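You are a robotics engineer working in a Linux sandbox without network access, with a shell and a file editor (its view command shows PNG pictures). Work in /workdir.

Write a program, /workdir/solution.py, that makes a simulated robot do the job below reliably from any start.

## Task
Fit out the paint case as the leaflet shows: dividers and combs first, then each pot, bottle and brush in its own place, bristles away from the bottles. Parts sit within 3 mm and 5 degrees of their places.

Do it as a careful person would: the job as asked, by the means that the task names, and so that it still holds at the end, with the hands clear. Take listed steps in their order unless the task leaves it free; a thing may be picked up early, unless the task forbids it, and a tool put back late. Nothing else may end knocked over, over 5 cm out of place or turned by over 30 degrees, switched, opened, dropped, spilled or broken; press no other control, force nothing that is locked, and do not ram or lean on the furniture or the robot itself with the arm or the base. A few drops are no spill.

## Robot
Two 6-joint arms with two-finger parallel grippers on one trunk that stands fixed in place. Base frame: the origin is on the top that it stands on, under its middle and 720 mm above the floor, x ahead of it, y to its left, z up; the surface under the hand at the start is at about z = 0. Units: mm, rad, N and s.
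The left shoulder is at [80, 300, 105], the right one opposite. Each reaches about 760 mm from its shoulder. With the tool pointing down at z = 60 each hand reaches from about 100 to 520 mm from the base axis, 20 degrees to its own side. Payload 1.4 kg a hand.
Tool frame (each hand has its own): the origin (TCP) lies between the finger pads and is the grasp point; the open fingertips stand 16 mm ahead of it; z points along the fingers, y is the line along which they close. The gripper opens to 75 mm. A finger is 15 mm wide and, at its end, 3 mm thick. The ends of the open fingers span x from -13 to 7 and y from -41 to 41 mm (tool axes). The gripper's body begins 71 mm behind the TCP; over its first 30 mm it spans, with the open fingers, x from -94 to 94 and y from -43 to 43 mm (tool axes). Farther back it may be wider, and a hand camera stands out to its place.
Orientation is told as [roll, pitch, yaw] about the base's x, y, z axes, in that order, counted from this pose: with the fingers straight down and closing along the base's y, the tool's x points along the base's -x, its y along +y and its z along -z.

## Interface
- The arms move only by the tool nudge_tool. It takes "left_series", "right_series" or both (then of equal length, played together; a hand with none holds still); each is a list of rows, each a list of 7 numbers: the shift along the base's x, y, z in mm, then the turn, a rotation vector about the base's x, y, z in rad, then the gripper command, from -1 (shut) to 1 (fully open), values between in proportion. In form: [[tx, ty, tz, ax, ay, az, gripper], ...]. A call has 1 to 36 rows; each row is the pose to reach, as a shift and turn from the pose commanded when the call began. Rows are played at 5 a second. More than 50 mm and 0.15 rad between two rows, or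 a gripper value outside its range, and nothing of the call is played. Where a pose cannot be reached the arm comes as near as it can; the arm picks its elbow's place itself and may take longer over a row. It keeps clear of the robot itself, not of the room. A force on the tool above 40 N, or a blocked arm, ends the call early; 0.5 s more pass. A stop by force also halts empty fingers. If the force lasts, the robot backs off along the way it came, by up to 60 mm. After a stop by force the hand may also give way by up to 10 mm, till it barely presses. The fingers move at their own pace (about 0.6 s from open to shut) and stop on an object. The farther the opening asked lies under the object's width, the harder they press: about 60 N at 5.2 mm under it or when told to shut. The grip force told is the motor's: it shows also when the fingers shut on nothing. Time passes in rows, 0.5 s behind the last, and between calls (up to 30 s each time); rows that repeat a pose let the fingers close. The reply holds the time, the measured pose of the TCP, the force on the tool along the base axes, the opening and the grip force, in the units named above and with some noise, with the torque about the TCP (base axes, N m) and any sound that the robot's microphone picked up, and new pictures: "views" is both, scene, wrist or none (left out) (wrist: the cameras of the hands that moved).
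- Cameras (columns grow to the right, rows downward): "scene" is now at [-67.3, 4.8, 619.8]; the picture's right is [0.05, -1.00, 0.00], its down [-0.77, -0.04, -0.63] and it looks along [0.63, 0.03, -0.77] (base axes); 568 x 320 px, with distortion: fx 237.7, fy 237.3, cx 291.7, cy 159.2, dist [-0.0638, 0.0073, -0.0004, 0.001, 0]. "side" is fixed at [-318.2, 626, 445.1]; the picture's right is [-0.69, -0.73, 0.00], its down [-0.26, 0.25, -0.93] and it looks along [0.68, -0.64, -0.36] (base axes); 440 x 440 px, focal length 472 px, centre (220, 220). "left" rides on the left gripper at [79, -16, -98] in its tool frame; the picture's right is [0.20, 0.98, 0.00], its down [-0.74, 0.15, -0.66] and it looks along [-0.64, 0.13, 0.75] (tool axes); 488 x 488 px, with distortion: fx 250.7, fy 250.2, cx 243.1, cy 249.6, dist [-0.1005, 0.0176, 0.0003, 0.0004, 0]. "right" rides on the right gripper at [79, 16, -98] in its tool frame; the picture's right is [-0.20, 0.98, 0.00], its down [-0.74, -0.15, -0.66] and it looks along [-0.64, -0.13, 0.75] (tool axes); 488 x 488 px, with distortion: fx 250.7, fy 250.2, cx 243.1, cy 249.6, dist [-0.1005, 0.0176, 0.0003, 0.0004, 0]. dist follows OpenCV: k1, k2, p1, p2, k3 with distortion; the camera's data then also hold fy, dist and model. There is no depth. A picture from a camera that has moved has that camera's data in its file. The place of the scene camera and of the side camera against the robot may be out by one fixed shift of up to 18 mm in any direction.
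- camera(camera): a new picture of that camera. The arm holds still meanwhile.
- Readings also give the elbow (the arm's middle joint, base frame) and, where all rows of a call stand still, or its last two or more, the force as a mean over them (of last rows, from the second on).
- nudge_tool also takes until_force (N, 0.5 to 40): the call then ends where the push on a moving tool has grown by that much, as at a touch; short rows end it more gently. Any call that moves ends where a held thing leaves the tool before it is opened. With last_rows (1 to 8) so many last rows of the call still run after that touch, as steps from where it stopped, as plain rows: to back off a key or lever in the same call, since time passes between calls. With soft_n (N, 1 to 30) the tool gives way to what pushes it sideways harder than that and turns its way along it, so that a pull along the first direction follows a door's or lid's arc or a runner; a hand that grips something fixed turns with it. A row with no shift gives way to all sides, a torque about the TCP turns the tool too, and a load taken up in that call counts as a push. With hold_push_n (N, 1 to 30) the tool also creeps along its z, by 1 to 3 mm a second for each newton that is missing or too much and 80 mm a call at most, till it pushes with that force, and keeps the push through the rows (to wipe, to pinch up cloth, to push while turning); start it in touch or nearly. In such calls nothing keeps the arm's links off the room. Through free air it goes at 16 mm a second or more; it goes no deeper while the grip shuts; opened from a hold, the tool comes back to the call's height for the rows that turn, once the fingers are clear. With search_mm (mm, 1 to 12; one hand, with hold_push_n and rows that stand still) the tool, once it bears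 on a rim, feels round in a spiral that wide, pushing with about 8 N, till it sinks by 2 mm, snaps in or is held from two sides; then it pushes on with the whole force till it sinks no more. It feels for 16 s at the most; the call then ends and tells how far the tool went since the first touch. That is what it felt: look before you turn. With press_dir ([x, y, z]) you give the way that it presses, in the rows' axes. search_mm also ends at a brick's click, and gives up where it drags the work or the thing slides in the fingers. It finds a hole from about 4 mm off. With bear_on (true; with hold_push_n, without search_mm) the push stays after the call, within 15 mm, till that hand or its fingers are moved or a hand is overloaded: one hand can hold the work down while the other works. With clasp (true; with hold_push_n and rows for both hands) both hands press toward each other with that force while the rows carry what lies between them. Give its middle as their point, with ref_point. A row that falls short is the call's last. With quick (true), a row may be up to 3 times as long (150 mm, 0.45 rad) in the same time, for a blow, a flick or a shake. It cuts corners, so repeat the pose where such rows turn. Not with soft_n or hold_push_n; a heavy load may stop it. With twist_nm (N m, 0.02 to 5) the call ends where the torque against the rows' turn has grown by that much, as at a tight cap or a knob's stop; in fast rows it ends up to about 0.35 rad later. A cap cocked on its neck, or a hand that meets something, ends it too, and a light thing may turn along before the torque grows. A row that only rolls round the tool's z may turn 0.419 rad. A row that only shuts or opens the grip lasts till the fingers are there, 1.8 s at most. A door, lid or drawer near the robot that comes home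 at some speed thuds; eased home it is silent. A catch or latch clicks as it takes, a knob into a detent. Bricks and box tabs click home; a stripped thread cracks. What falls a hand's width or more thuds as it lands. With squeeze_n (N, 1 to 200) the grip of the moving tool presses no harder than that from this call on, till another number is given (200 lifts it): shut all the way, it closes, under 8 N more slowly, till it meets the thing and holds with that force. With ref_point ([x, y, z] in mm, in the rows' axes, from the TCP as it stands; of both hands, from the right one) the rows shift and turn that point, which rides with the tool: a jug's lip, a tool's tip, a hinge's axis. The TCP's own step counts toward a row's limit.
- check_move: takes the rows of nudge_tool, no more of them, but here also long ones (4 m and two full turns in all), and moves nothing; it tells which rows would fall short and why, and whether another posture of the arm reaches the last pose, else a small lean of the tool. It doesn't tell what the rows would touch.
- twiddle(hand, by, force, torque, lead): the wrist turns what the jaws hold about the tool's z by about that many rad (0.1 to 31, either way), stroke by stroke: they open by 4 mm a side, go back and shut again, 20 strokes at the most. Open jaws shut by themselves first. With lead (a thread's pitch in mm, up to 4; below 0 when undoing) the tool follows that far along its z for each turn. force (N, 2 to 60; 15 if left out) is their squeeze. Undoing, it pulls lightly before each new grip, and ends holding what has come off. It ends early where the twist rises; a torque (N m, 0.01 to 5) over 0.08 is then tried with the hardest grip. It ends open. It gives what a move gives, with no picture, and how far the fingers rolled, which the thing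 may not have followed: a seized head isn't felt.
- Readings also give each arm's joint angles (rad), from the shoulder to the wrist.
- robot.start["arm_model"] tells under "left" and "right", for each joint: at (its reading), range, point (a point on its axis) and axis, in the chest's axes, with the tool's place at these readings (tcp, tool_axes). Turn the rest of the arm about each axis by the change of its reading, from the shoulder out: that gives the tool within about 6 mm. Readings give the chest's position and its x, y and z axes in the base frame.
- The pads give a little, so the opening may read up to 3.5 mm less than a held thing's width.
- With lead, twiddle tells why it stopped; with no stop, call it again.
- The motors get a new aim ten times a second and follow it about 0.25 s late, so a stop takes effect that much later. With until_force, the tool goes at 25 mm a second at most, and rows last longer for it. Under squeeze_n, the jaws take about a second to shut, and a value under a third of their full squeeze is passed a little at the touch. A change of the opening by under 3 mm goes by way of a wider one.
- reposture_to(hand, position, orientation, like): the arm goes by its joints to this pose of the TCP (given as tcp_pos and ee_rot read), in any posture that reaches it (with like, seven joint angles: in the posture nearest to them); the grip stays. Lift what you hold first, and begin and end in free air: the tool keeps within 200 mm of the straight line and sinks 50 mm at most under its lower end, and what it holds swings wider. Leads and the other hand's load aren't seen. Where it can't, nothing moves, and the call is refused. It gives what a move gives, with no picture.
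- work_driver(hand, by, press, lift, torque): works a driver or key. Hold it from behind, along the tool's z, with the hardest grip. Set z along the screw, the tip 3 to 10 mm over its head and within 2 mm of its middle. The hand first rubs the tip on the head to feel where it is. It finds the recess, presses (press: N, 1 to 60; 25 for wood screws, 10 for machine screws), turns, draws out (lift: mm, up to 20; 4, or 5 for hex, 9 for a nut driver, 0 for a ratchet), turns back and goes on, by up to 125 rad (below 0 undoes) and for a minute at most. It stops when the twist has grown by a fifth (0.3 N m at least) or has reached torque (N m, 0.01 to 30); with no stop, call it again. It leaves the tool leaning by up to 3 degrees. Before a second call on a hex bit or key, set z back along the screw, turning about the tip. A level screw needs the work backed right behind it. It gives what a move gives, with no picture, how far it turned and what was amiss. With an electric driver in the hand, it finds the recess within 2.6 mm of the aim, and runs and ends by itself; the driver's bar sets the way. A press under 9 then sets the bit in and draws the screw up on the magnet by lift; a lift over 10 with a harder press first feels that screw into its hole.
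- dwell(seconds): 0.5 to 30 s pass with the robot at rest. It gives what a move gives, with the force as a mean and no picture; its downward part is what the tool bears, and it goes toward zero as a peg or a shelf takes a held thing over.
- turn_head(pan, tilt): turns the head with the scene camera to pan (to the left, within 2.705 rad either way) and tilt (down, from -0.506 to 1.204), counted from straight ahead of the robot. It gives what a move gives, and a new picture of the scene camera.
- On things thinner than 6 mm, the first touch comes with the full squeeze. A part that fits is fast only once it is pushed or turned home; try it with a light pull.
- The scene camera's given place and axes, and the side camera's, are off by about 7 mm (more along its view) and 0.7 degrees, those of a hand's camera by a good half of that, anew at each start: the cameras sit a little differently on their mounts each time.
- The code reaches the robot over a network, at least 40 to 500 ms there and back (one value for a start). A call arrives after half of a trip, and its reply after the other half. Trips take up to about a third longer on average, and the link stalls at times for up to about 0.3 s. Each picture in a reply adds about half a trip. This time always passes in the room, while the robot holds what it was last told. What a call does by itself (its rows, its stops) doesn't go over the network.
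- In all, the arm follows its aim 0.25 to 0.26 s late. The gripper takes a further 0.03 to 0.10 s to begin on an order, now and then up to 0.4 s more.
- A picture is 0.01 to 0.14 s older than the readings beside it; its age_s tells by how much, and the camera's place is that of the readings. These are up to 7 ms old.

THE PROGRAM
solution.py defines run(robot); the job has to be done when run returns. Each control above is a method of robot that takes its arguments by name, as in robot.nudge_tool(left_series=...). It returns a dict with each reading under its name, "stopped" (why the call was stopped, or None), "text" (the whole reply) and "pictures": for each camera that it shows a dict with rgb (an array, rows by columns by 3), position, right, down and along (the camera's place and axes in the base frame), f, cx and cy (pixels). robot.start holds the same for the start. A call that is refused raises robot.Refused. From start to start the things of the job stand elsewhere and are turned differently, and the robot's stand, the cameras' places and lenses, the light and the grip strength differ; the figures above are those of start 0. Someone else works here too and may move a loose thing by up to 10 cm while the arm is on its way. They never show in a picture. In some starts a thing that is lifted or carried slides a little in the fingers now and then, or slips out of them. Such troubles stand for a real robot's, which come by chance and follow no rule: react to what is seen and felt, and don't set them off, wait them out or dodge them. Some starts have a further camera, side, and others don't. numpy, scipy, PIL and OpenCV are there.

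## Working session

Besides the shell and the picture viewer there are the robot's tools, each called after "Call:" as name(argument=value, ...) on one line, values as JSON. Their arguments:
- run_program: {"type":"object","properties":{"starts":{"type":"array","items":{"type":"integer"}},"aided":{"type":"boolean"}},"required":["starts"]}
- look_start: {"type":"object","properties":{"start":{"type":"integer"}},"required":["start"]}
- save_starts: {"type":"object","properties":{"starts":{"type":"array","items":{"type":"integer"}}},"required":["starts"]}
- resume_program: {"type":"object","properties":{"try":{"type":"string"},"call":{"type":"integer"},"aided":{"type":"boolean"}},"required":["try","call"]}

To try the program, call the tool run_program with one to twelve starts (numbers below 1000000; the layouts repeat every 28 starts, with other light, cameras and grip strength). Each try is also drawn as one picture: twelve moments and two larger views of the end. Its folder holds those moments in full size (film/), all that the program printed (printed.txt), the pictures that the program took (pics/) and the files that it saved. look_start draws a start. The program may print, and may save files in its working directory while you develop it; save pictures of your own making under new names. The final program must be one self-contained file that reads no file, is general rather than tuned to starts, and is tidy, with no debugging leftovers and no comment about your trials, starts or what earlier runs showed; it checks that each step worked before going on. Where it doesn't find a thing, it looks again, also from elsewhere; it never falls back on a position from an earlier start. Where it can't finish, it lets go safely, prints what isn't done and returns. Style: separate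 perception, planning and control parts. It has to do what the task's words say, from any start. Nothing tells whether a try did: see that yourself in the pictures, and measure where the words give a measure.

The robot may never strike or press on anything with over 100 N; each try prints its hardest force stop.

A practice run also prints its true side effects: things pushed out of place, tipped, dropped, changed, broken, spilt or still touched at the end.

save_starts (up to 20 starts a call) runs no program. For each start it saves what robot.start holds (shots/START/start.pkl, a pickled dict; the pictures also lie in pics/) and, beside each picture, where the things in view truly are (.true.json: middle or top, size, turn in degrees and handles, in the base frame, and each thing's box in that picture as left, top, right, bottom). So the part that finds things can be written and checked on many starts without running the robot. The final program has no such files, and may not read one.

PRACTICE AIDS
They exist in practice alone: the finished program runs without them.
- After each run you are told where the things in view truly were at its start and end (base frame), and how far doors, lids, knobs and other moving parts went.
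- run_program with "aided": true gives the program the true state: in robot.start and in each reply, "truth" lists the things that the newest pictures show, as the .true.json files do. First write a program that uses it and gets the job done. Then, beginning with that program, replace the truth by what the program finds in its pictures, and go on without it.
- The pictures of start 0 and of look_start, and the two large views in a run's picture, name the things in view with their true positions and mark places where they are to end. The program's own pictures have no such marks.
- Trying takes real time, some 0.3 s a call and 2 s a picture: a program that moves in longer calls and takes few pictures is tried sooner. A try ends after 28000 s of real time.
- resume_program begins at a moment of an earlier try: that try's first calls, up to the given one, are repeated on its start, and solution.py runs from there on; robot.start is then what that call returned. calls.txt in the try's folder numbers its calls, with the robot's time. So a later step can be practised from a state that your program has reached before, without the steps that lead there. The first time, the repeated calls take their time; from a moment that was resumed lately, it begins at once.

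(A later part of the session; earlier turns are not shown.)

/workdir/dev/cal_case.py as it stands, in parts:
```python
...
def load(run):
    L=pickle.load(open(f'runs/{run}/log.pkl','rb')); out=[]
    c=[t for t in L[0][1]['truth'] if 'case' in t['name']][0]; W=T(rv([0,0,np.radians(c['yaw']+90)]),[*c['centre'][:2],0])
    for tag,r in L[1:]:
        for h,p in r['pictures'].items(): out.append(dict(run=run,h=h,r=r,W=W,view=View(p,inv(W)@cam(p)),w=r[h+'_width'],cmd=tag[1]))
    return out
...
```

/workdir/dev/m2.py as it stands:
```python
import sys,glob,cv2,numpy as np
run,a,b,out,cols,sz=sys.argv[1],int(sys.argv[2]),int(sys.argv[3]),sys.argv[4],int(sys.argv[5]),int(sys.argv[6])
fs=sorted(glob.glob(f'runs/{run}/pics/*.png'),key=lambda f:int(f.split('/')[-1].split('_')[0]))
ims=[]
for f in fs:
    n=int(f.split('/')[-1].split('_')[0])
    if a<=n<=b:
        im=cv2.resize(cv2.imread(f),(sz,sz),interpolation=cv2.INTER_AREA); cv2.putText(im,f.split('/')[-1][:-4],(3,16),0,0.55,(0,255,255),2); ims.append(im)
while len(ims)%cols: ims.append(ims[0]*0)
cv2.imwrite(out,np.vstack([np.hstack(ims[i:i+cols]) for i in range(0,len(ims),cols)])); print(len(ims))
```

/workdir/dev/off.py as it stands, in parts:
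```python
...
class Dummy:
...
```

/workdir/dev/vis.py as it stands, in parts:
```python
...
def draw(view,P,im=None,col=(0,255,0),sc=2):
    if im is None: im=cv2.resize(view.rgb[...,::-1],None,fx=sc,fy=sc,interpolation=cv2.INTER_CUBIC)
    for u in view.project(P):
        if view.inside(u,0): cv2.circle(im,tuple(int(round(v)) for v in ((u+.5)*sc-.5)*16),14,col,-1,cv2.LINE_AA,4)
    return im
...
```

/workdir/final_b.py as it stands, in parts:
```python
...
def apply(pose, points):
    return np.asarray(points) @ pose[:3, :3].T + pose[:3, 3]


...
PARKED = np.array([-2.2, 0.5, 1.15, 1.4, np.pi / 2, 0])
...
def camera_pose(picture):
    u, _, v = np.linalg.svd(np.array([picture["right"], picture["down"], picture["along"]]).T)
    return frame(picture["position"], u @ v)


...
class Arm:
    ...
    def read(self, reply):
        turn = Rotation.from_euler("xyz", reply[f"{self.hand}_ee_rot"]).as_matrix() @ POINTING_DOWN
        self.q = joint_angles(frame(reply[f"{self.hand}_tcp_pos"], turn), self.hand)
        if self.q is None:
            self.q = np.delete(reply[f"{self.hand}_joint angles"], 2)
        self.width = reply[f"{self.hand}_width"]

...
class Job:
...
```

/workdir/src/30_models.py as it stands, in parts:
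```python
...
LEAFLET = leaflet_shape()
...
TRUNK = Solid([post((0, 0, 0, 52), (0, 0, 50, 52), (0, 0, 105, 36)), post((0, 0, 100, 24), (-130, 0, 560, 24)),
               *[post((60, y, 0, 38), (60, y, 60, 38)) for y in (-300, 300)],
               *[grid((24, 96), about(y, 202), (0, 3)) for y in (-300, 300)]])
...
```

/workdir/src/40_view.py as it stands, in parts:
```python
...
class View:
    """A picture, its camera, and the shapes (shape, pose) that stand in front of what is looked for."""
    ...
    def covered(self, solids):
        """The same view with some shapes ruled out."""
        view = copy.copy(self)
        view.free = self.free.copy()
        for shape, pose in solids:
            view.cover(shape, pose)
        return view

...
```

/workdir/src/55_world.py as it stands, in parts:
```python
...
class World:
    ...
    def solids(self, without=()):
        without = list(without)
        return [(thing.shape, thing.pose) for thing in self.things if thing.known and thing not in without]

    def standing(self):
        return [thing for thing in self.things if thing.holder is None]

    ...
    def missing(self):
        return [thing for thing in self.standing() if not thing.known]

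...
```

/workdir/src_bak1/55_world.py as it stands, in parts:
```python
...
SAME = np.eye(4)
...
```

View /workdir/v/a.png

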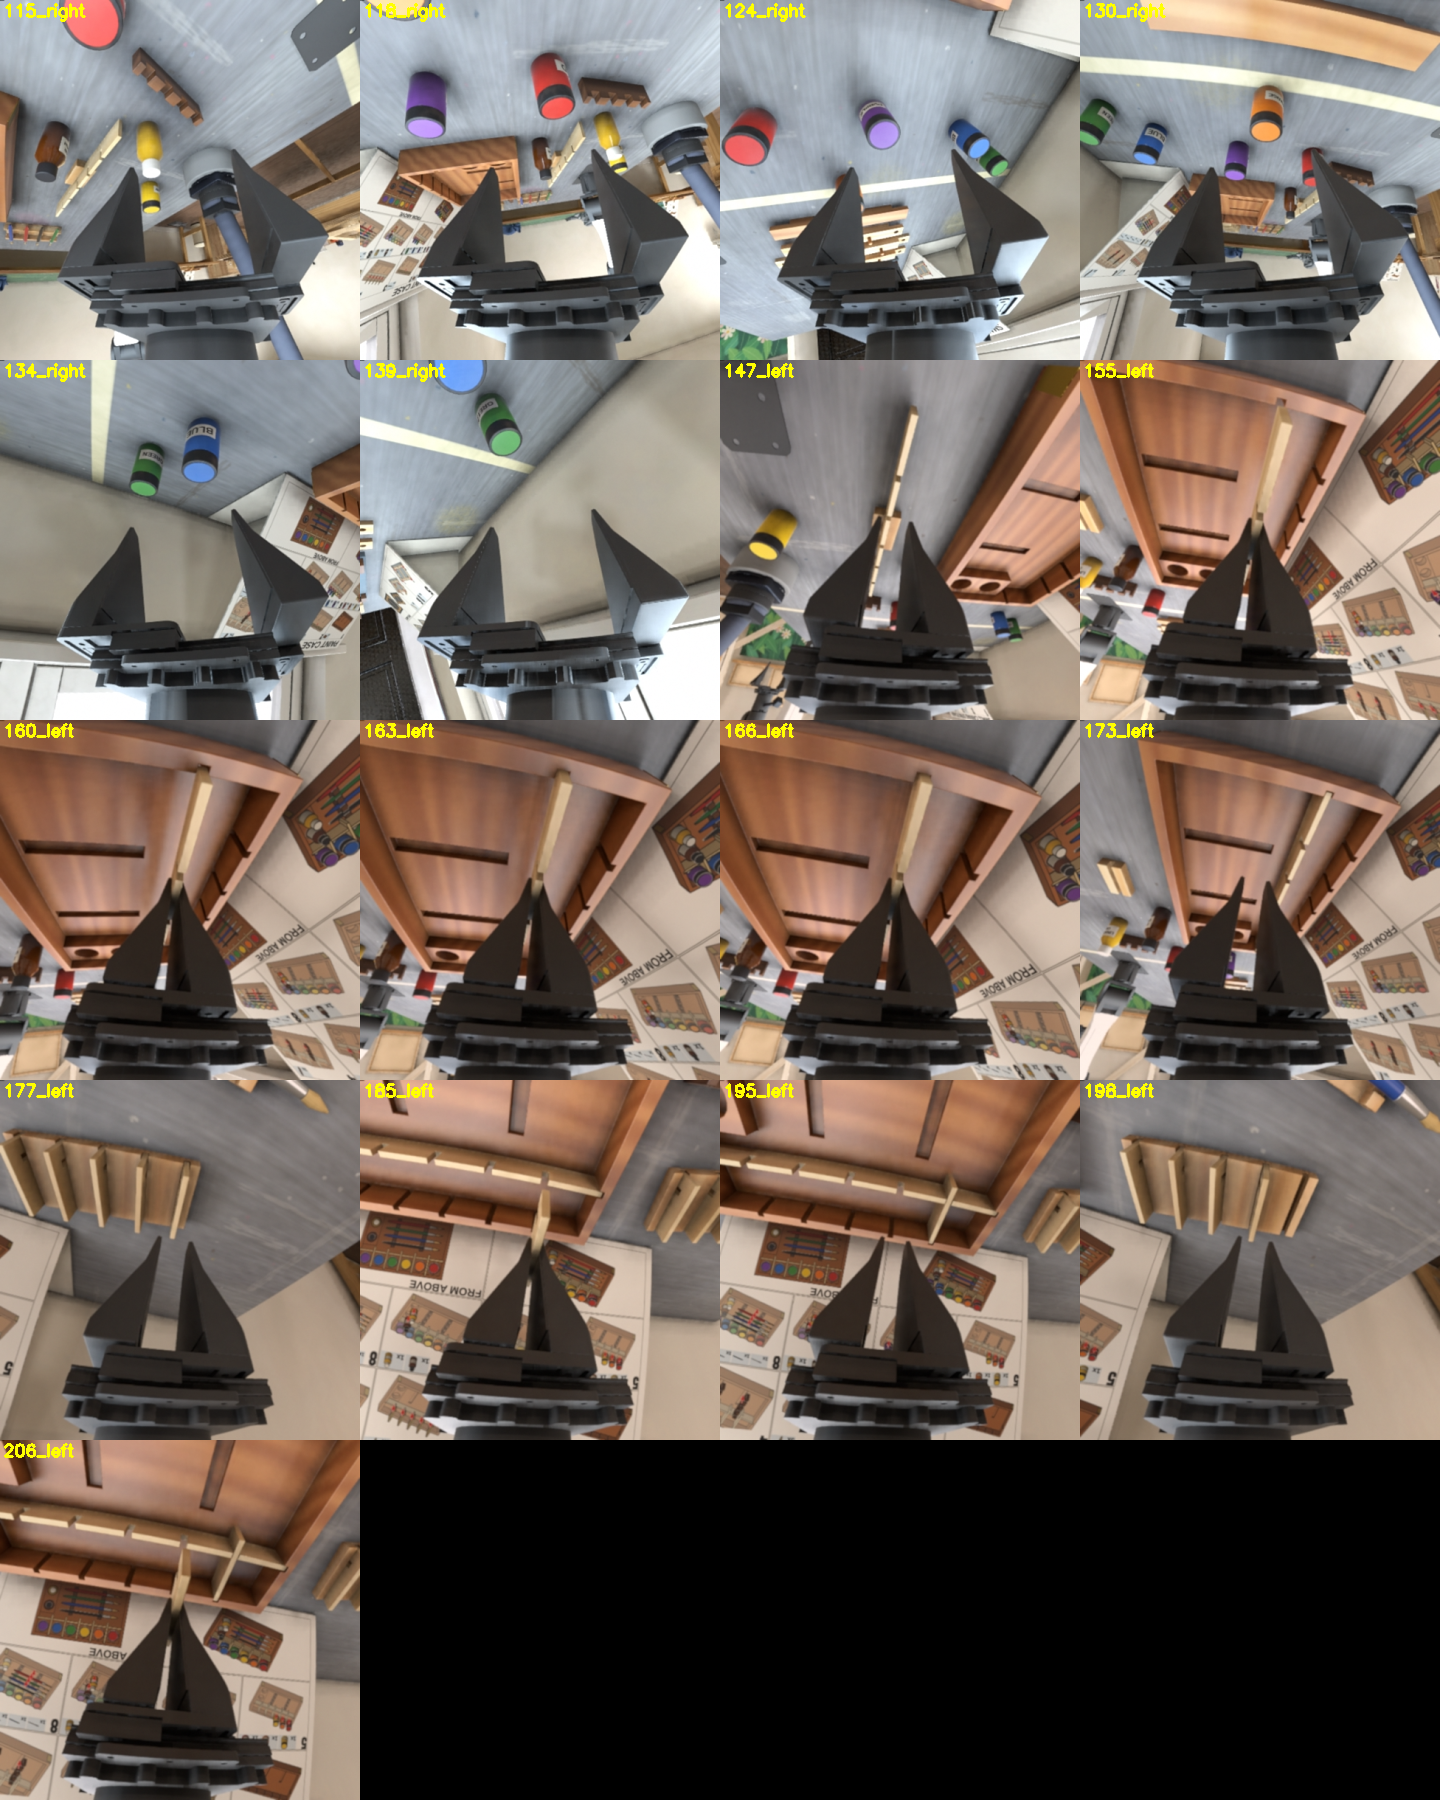

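View /workdir/v/b.png

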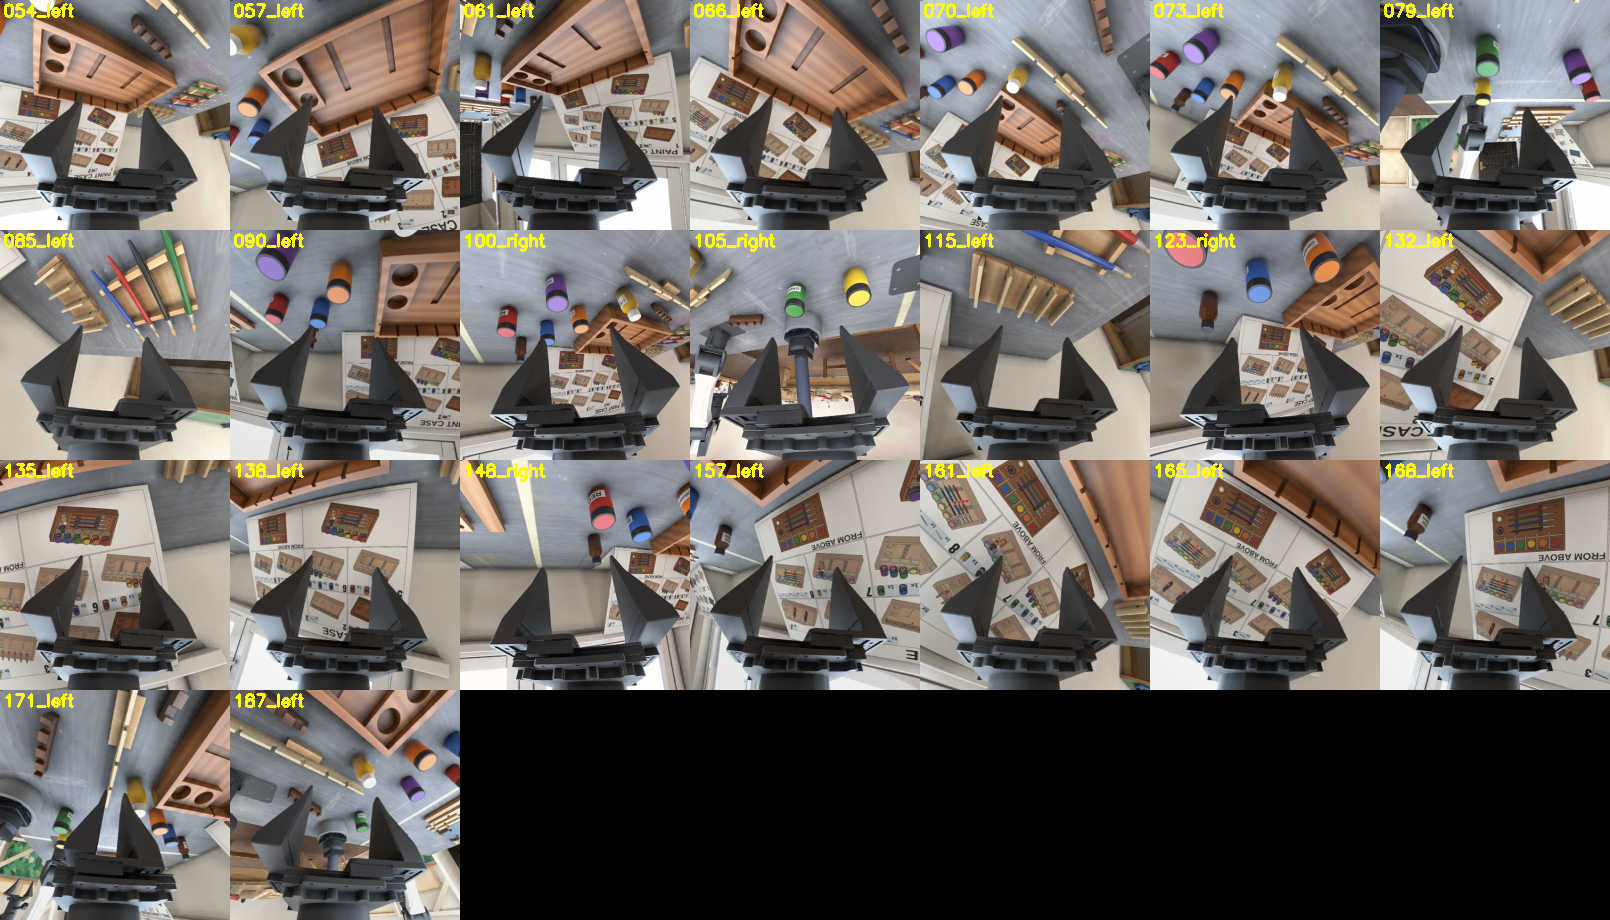

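```bash
cd /workdir && export OMP_NUM_THREADS=1 && python dev/m2.py 046_start106 219 280 v/a.png 3 420; sed -n 78,204p src/55_world.py; sed -n 76,81p src/30_models.py; grep -n "^RACK\|^STAND\|^SHORT_DIVIDER\|^RACK_SLOTS" -A2 src/30_models.py
```

```text
9

    def touched_by(self, fallen):
        """The other loose parts that a fallen one may have struck."""
        bulk = apply(fallen.pose, fallen.bulk)
        return [part for part in self.parts if part is not fallen and part.known and not part.holder
                and part.shape.distance(apply(inverse(part.pose), bulk)).min() < 20]

    def possible(self, thing, pose):
        """Whether a thing in this pose would be within the workplace, rest on something, and stick into nothing."""
        def gaps(points):
            solids = [(other.shape, inverse(other.pose)) for other in self.settled(thing)]
            return np.min([points[:, 2] + 4.5, *(shape.distance(apply(back, points)) for shape, back in solids)], 0)

        middle = thing.shape.middle
        core = apply(pose, middle + (thing.bulk - middle) * (0.9, 0.2 if thing.flat else 0.8, 0.8))
        within_area = all(low < at < high for at, (low, high) in zip(apply(pose, middle), self.area))
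        resting = not thing.kind or gaps(apply(pose, thing.bulk)).min() < 14
        return within_area and resting and any(np.mean(gaps(core + up * Z) < -1.5) < 0.15 for up in (0, 5))

    def amid(self, view, thing):
        """A view in which all that is sure may hide a thing. If that has tumbled, their edges don't count."""
        result = view.behind([(other.shape, other.pose) for other in self.settled(thing)])
        if not thing.tumbled:
            return result
        for other in self.settled(thing):
            if not other.holder and norm(other.pose[:3, 3] - view.eye) < 360 + other.shape.radius:
                shape = self.assembly(other, thing)
                seen = locate(view, shape, other.pose, SETTLED)
                if seen.edges > 0.5:
                    points, directions = visible_edges(view, shape, seen.pose)
                    result = result.without_edges(apply(seen.pose, points), directions @ seen.pose[:3, :3].T)
        return result.covered(view.blinds)

    def seek(self, view, thing, area):
        """The best sighting of a thing at rest anywhere in an area of the table."""
        solids = [(other.shape, other.pose) for other in self.settled(thing) if other is not self.case]
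        clues = view.covered(solids + [(LEAFLET, self.leaflet.pose)] if self.leaflet.known else solids)
        sightings = [seen for attitude in thing.attitudes[:1 + thing.tumbled]
                     for seen in hunt(view, clues, self.assembly(thing), thing, area, attitude)]
        return best_of([seen for seen in sightings if seen.pose is not None and self.possible(thing, seen.pose)])

    def make_out(self, views, part, area):
        """Finds a part that may lie any way up in an area. At least two of the views have to agree on its pose."""
        if len(views) < 2:
            return False
        views, found = [self.amid(view, part) for view in views], []
        hints = [seen.pose for seen in (self.seek(view, part, area) for view in views) if seen.pose is not None]
        for pose in Swarm([view.covered([(LEAFLET, self.leaflet.pose)]) for view in views], part, area).poses(hints):
            sightings = [fit(view, part.shape, pose, np.array(AGREED), 1, np.zeros(6)) for view in views]
            supports = [support(view, part.shape, seen.pose) if seen.colour > 0.1 else 0
                        for view, seen in zip(views, sightings)]
            note("  swarm", apply(pose, part.shape.middle), pose[:3, 2], np.round(supports), np.array([s.colour for s in sightings]), self.possible(part, pose))
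            if sorted(supports)[-2] > 25 and sum(supports) > 80 and self.possible(part, pose):
                found.append((sum(supports) + 100 * part.round * sum(seen.colour for seen in sightings), pose))
        if found:
            part.put(max(found, key=lambda row: row[0])[1])
        return bool(found)

    def survey(self, view):
        """Looks for the things that aren't known in a picture from the head."""
        for shape, pose in self.decoys:
            view.cover(shape, pose)
        for thing in self.things:
            if thing.known:
                view.cover(LEAFLET if thing is self.leaflet else thing.shape, thing.pose)
        later = {"bottle": 1, "comb": 2}
        for thing in sorted(self.missing(), key=lambda thing: later.get(thing.kind, 0)):
            if thing is not self.leaflet:
                shape, sighting = self.assembly(thing), self.seek(view, thing, self.area)
            elif self.case.known:
                poses = [self.case.pose @ planar(135, y) for y in (0, -60)]
                shape, sighting = LEAFLET, best_of([locate(view, LEAFLET, pose, BEHIND_CASE) for pose in poses])
            else:
                continue
            if sighting.score > 1.15:
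                note("found", thing.name, sighting.pose[:3, 3], sighting.edges, sighting.score)
                self.stand_up(thing, sighting.pose)
                view.cover(shape, sighting.pose)

    def stand_up(self, thing, pose):
        """Notes a thing as resting on the table; of a rack's two turns, the one that faces away from the robot."""
        pose = at_rest(thing, pose)[0]
        thing.put(pose @ planar(0, 0, np.pi) if thing is self.rack and pose[0, 0] < 0 else pose)
        if thing is self.case:
            self.area = AREA[0], about(pose[1, 3], 2 * WORKPLACE)
            self.bounds = [(TRUNK, SAME), (WALL, SAME), (NEXT_DOOR, planar(*pose[:2, 3]))]

    def forget(self, thing):
        """Notes that a thing isn't where it was thought to be."""
        if thing.known and not thing.holder:
            self.decoys.append((self.assembly(thing), thing.pose))
        thing.holder = thing.seat = None

    def sort_brushes(self, view):
        """Tells by their colours where the brushes lie on their rack, and which way round."""
        rack, brushes = self.brush_rack, self.contents(self.brush_rack)
        flip = twist(np.array([0, 0, 0, 0, 0, np.pi]), BRUSH_RACK.middle)
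        jitter = RANDOM.normal(size=(100, 6)) * (3, 1, 1, 0, 0, 0.01)

        def merit(brush, seat):
            pattern = Pattern(view, brush.shape, rack.pose @ seat)
            return sum(pattern.score(jitter, 0)).max() if pattern.enough else 0.0

        options = {(brush, k): max(((merit(brush, way), way) for way in (seat, flip @ BRUSH_SEATS[-1 - k])),
                                   key=lambda option: option[0])
                   for brush in brushes for k, seat in enumerate(BRUSH_SEATS)}
        order = max(itertools.permutations(range(len(BRUSH_SEATS)), len(brushes)),
                    key=lambda slots: sum(options[pair][0] for pair in zip(brushes, slots)))
        for pair in zip(brushes, order):
            pair[0].seat = options[pair][1]
        note("brushes", order, np.array([[options[b, y][0] for y in range(4)] for b in brushes]).ravel(), [b.seat[0, 0] for b in brushes])

    def free_places(self, part):
        taken = [other.place for other in self.contents(self.case) if other is not part]
        return [place for place in part.places if all(norm((place - other)[:3, 3]) > 1 for other in taken)]

    def missing(self):
        return [thing for thing in self.standing() if not thing.known]

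    def correct(self, case):
        """Moves all that stands on the table along with a better pose of the case."""
        change = case @ inverse(self.case.pose)
        change = frame(apply(change, self.case.pose[:3, 3]) - self.case.pose[:3, 3])
        for thing in self.standing():
            if thing.known:
                thing.put(change @ thing.pose)
        self.case.put(case)
    return Group([(sheet, frame(rotation=rot(0.436 * Y)))])


LEAFLET = leaflet_shape()
LEAFLET_ROOM = Solid([[(x, y, z) for y in (-210, 210) for x, z in ((0, 0), (126, 270), (200, 0), (200, 270))]])

39:SHORT_DIVIDER = Blocks([[(-33.5, 33.5), (-2.5, 2.5), (0, 30)]],
40-                       [[about(-18.5, 5.8), ANY, (-9, 15.4)]], spacing=2).painted("pale wood")
41-COMB = Blocks([[(-48, 48), (-6, 6), (0, 30)]],
--
43:STAND = Blocks([[(-30, 30), (-16, 16), (0, 13.5)]], [[ANY, (-3.4, 3.4), (5, 60)]]).painted("pale wood")
44:RACK_SLOTS = (72, 36, 0, -36, -72)
45:RACK = Blocks([[(-32, 32), (-84, 84), (0, 13.5)]],
46-              [[ANY, about(y, 6.8), (5, 60)] for y in RACK_SLOTS]).painted("wood")
47-BRUSH_SEATS = [planar(2.9, y, 0, 20) for y in (-54, -18, 18, 54)]
```

View /workdir/v/a.png

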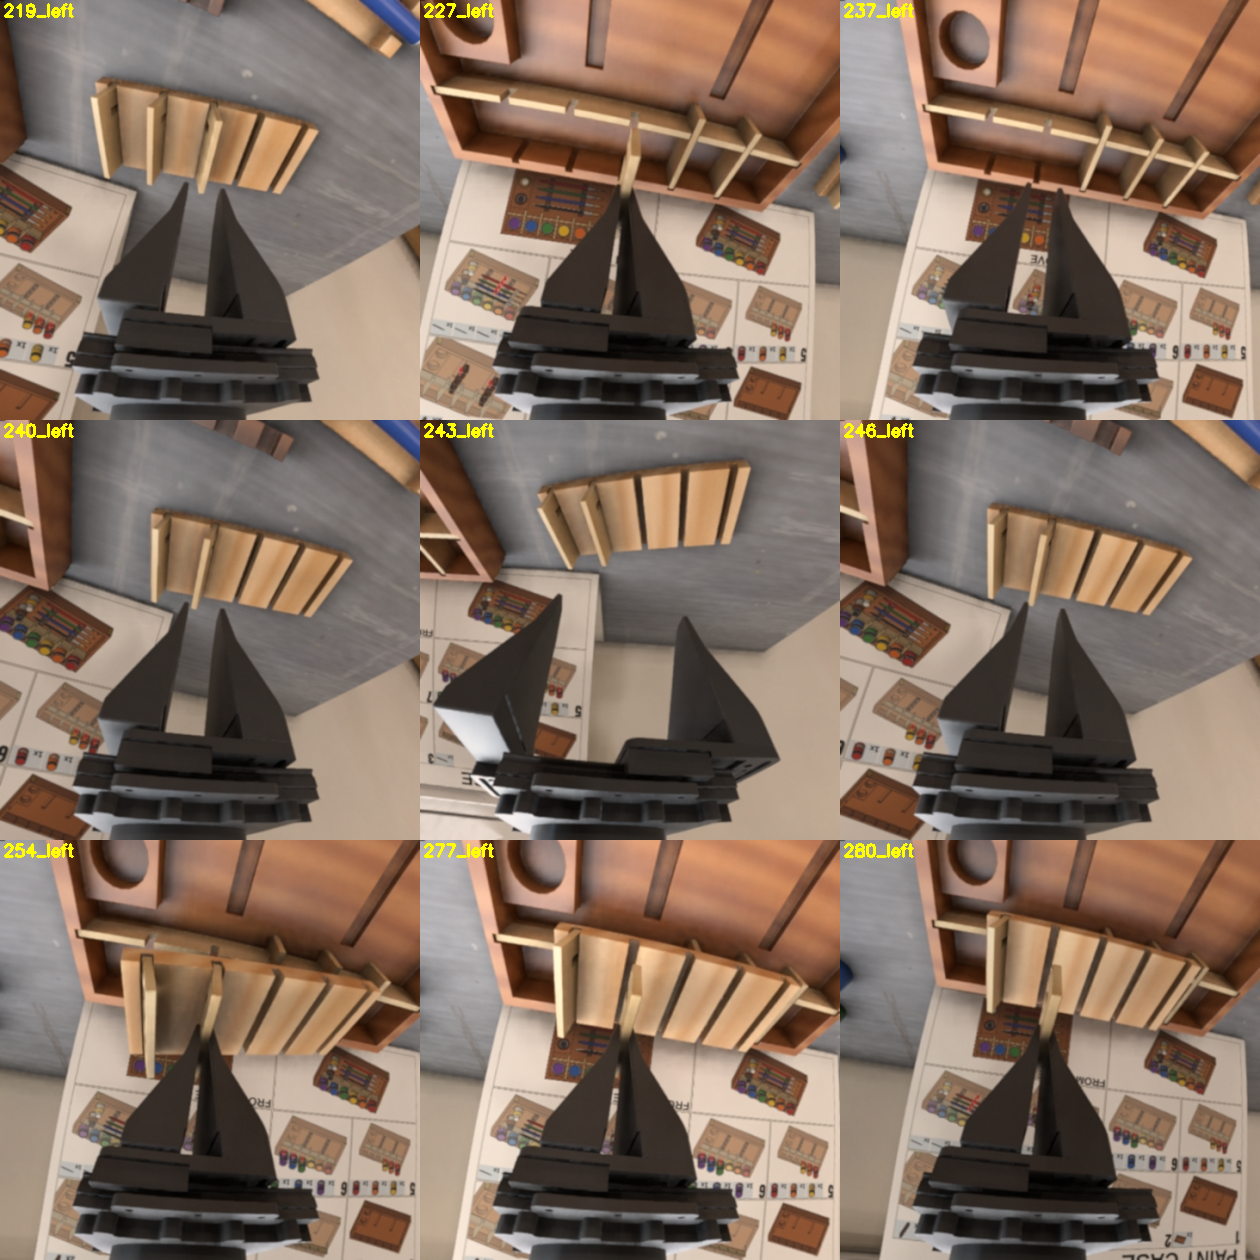

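```bash
cd /workdir && export OMP_NUM_THREADS=1 && sed -n 113,150p src/30_models.py; grep -n "^[A-Z_]* = (\|^[A-Z_, ]* = (" src/45_locate.py src/40_view.py src/55_world.py; grep -n "^def locate" -A32 src/45_locate.py; grep -n "^def best_of" -A3 src/45_locate.py;  grep -n "^def resting_doubt" -A8 src/*.py; grep -n "^def slid" -A14 src/45_locate.py
for f in runs/0{36,37,38,39,40,41,42,44}_start*/log.txt; do awk -v f=$f '/ plan /{exit} /made out/{print f,$0} ' $f; done | head -40; echo; for f in runs/0{37,38,44}_start*/log.txt; do echo -n "$(grep -c 'found leaflet' $f)"; done; echo
cat > dev/t11.py <<'EOF'
exec(open('dev/off.py').read())
def note(*a): print(*a)
def pic(run,name):
    p=json.load(open(f'runs/{run}/pics/{name}.json')); p['rgb']=np.ascontiguousarray(cv2.imread(f'runs/{run}/pics/{name}.png')[...,::-1]); return p
if __name__=='__main__':
  job=Job(Dummy(pickle.load(open('/workdir/shots/0/start.pkl','rb')))); JOB[0]=job; w=job.world
  def survey():
    for n in ('007','008','009'):
      if w.missing():
        print('--',n); p=pic('046_start105',n+'_scene'); view=View(p,camera_pose(p))
        robot=[s for a in job.arms for s in a.solids(PARKED,75)]
        w.survey(view.covered([(TRUNK,SAME),*robot]))
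  survey()
  print(w.leaflet.known and w.leaflet.pose)
  p=pic('046_start105','007_scene'); view=View(p,camera_pose(p)); im=None
  for t in w.standing():
    if t.known: im=draw(view,apply(t.pose,(LEAFLET if t is w.leaflet else t.shape).edge_points[::3]),im)
  cv2.imwrite('v/a.png',im)
EOF
python dev/t11.py
```

```text
class Thing:
    """Something on the table. Its seat is its pose in its holder (a thing or an arm), or in the world.

    It is sure once it has been seen from close by, till something tells otherwise.
    A part that has tumbled may lie any way up, and on anything.
    """

    def __init__(self, name, shape, turns=1, kind=""):
        self.name, self.shape, self.turns, self.kind = name, shape, turns, kind
        self.symmetries = [planar(0, 0, 2 * np.pi * k / turns) for k in range(turns)]
        if kind == "brush":
            self.symmetries = [frame(rotation=rot(roll * X)) for roll in (0, 0.2, -0.2, 0.4, -0.4)]
        self.round, self.flat = turns > 2, kind in ("long", "short", "comb")
        self.attitudes = ROLLED if self.flat else [SAME, LYING][:1 + self.round]  # in which it can rest
        self.rest, self.bulk = -shape.corners[:, 2].min(), shape.cloud(8)
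        self.holder = self.seat = None
        self.sure = self.tumbled = False

    @property
    def known(self):
        return self.seat is not None and (self.holder is None or self.holder.known)

    @property
    def pose(self):
        return self.seat if self.holder is None else self.holder.pose @ self.seat

    def resting(self, attitude, x, y, yaw):
        """Its pose as it rests on the table in an attitude, with its middle over (x, y)."""
        centred = attitude @ frame(-self.shape.middle)
        return planar(x, y, yaw, -apply(centred, self.shape.corners)[:, 2].min()) @ centred

    def fallen(self, pose):
        """Whether, in this pose, it is a part that doesn't stand upright on the table."""
        return bool(self.kind) and (pose[2, 2] < 0.95 or pose[2, 3] > self.rest + 9)

    def put(self, pose, holder=None):
        self.holder, self.seat = holder, pose if holder is None else inverse(holder.pose) @ pose
src/45_locate.py:10:BEHIND_CASE = (20, 30, 3, 0.003, 0.02, 0.06)
src/45_locate.py:11:IN_HAND = (6, 0.3, 7, 0.005, 0.12, 0.006)
src/45_locate.py:12:AS_GRIPPED = (2.5, 0.3, 2.5, 0.005, 0.015, 0.006)
src/45_locate.py:13:IN_OTHER_HAND = (5, 5, 4, 0.03, 0.03, 0.03)
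src/45_locate.py:14:IN_SLOT = (3, 1, 1, 0.08, 0.01, 0.02)
src/45_locate.py:15:IN_PLACE = (2, 2, 3, 0.03, 0.03, 0.02)
src/45_locate.py:16:NEAR_PLACE = (6, 6, 10, 0.12, 0.08, 0.08)
src/45_locate.py:17:SEATED = (2.5, 2.5, 0.25, 0.002, 0.002, 0.006)
src/45_locate.py:18:SETTLED = (5, 5, 3, 0.01, 0.01, 0.03)
src/45_locate.py:19:AGREED = (2, 2, 2, 0.02, 0.02, 0.02)
src/45_locate.py:270:CHANCE = (0.22, 0.28, 0.3, 0.3)  # how clear an edge may look by chance, at each level of sharpness
src/55_world.py:7:AREA = ((-20, 620), (-650, 900))
168:def locate(view, shape, pose, doubt, tint=1.0):
169-    """The best sighting of a shape near a pose.
170-
171-    doubt holds the six deviations in the shape's own frame; tint is how much colours count beside edges.
172-    """
173-    doubt = np.asarray(doubt, float)
174-    motions = [np.zeros(6), *search(view, shape, pose, doubt, tint)]
175-    return best_of([fit(view, shape, pose, doubt, tint, motion) for motion in motions])
176-
177-
178-def support(view, shape, pose):
179-    """By how much length in the picture the edges of a shape that show outweigh those that should and don't."""
180-    points, directions = visible_edges(view, shape, pose)
181-    pixels, normals, length = view.normals(apply(pose, points), directions @ pose[:3, :3].T)
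182-    offsets, strength = find_edges(view.tone, pixels, normals, 2)
183-    return np.where((strength > 2) & (np.abs(offsets) < 0.8), 1, -1) @ (length * view.is_fresh(pixels, normals))
184-
185-
186-def best_of(sightings):
187-    return max([NOTHING, *sightings], key=lambda sighting: sighting.score)
188-
189-
190-def main_colour(shape):
191-    return max(shape.paint, key=lambda name: len(shape.paint[name]))
192-
193-
194-def slid(view, thing, sighting):
195-    """Corrects the sighting of a brush lengthwise, where its edges tell little, by where its handle's colour shows."""
196-    if thing.kind != "brush" or sighting.pose is None:
197-        return sighting
198-    shape, xs, slides = thing.shape, np.arange(-140, 141), np.arange(-70, 71)
199-    points = apply(sighting.pose, np.outer(xs + np.mean(HANDLE), X))
200-    seen, shown = view.sees(points), look_up(view.colour(main_colour(shape), 2), view.project(points))
186:def best_of(sightings):
187-    return max([NOTHING, *sightings], key=lambda sighting: sighting.score)
188-
189-
src/45_locate.py:22:def resting_doubt(thing, attitude, shift=10.0, turn=0.08):
src/45_locate.py-23-    """The deviations of a thing that rests on the table in an attitude."""
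src/45_locate.py-24-    up = np.abs(attitude[2, :3]) > 0.5
src/45_locate.py-25-    return np.r_[np.where(up, 3, shift), np.where(up, turn, 0.01) * (1, 1, 0.1 if thing.round else 1)]
src/45_locate.py-26-
src/45_locate.py-27-
src/45_locate.py-28-def fallen_doubt(thing):
src/45_locate.py-29-    """The deviations of a part that is lodged any way up."""
src/45_locate.py-30-    sway = min(0.12, 5 / thing.shape.radius)
194:def slid(view, thing, sighting):
195-    """Corrects the sighting of a brush lengthwise, where its edges tell little, by where its handle's colour shows."""
196-    if thing.kind != "brush" or sighting.pose is None:
197-        return sighting
198-    shape, xs, slides = thing.shape, np.arange(-140, 141), np.arange(-70, 71)
199-    points = apply(sighting.pose, np.outer(xs + np.mean(HANDLE), X))
200-    seen, shown = view.sees(points), look_up(view.colour(main_colour(shape), 2), view.project(points))
201-    middle = seen & (np.abs(xs) < 45)
202-    evidence = seen * (np.minimum(shown / max(0.25, shown @ middle / max(1, middle.sum())), 1) - 0.5)
203-    merits = (np.abs(xs - slides[:, None]) < np.ptp(HANDLE) / 2) @ evidence
204-    slide = slides[np.argmax(merits - 0.03 * np.abs(slides) - 3 * (slides != 0))]
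205-    if not slide:
206-        return sighting
207-    either_way = [twist(np.r_[slide * X, turn * Z], np.mean(HANDLE) * X) for turn in (0, np.pi)]
208-    same_way, other_way = (locate(view, shape, sighting.pose @ motion, IN_PLACE) for motion in either_way)
runs/037_start44/log.txt 70 made out red pot False [  73.48 -157.42   28.2 ] [0. 0. 1.]
runs/037_start48/log.txt 97 made out oil bottle False [ 153.97 -275.86   37.  ] [0. 0. 1.]
runs/037_start48/log.txt 116 made out oil bottle False [ 148.87 -273.99   37.  ] [0. 0. 1.]
runs/041_start9/log.txt 73 made out comb 1 True [260.29 365.02  15.61] [-0.03  0.01  1.  ]

111111111111111111111111111111111111
-- 007
found case [376.04 212.1    7.11] 0.9290407358738502 1.6001264922736893
found divider rack [461.76 501.38   4.56] 0.8288288288288288 1.5309567845737702
found brush rack [317.78 516.55  -0.24] 0.8377265238879736 1.2227603251478638
found red pot [ 370.2  -138.84   -1.59] 0.9515151515151515 1.466549303976885
found orange pot [326.13   9.76  -1.76] 0.896969696969697 1.3624060382463474
found yellow pot [  94.26 -150.18   -0.19] 0.8280254777070064 1.3263647017917966
found green pot [104.48 -43.95   0.66] 0.8954248366013072 1.272472129198269
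found blue pot [395.39 -48.26  -1.74] 0.9520958083832335 1.5593613946145672
found brown bottle [551.54  47.76  -1.01] 0.6015625 1.4583508990296035
found oil bottle [243.44  79.92   0.78] 0.9514563106796117 1.1768231164252874
found comb 1 [569.84 129.88  -0.17] 0.49586776859504134 1.1910931070586634
found comb 2 [561.73 305.8   -0.4 ] 0.7 1.4042368035317574
-- 008
found stand [194.78 196.39   0.98] 0.7685352622061483 1.1564027375869044
found purple pot [270.07 -59.7    0.63] 0.9263803680981595 1.17382159336158
-- 009
found leaflet [531.88 179.9    4.2 ] 0.9911894273127754 1.2196114273408538
[[  1.    -0.     0.   532.99]
 [  0.     1.     0.   180.  ]
 [  0.     0.     1.     0.  ]
 [  0.     0.     0.     1.  ]]Traceback (most recent call last):
  File "/workdir/dev/t11.py", line 17, in <module>
    if t.known: im=draw(view,apply(t.pose,(LEAFLET if t is w.leaflet else t.shape).edge_points[::3]),im)
                                          ^^^^^^^^^^^^^^^^^^^^^^^^^^^^^^^^^^^^^^^^^^^^^^^^^^^^
AttributeError: 'Group' object has no attribute 'edge_points'
```

View /workdir/v/a.png

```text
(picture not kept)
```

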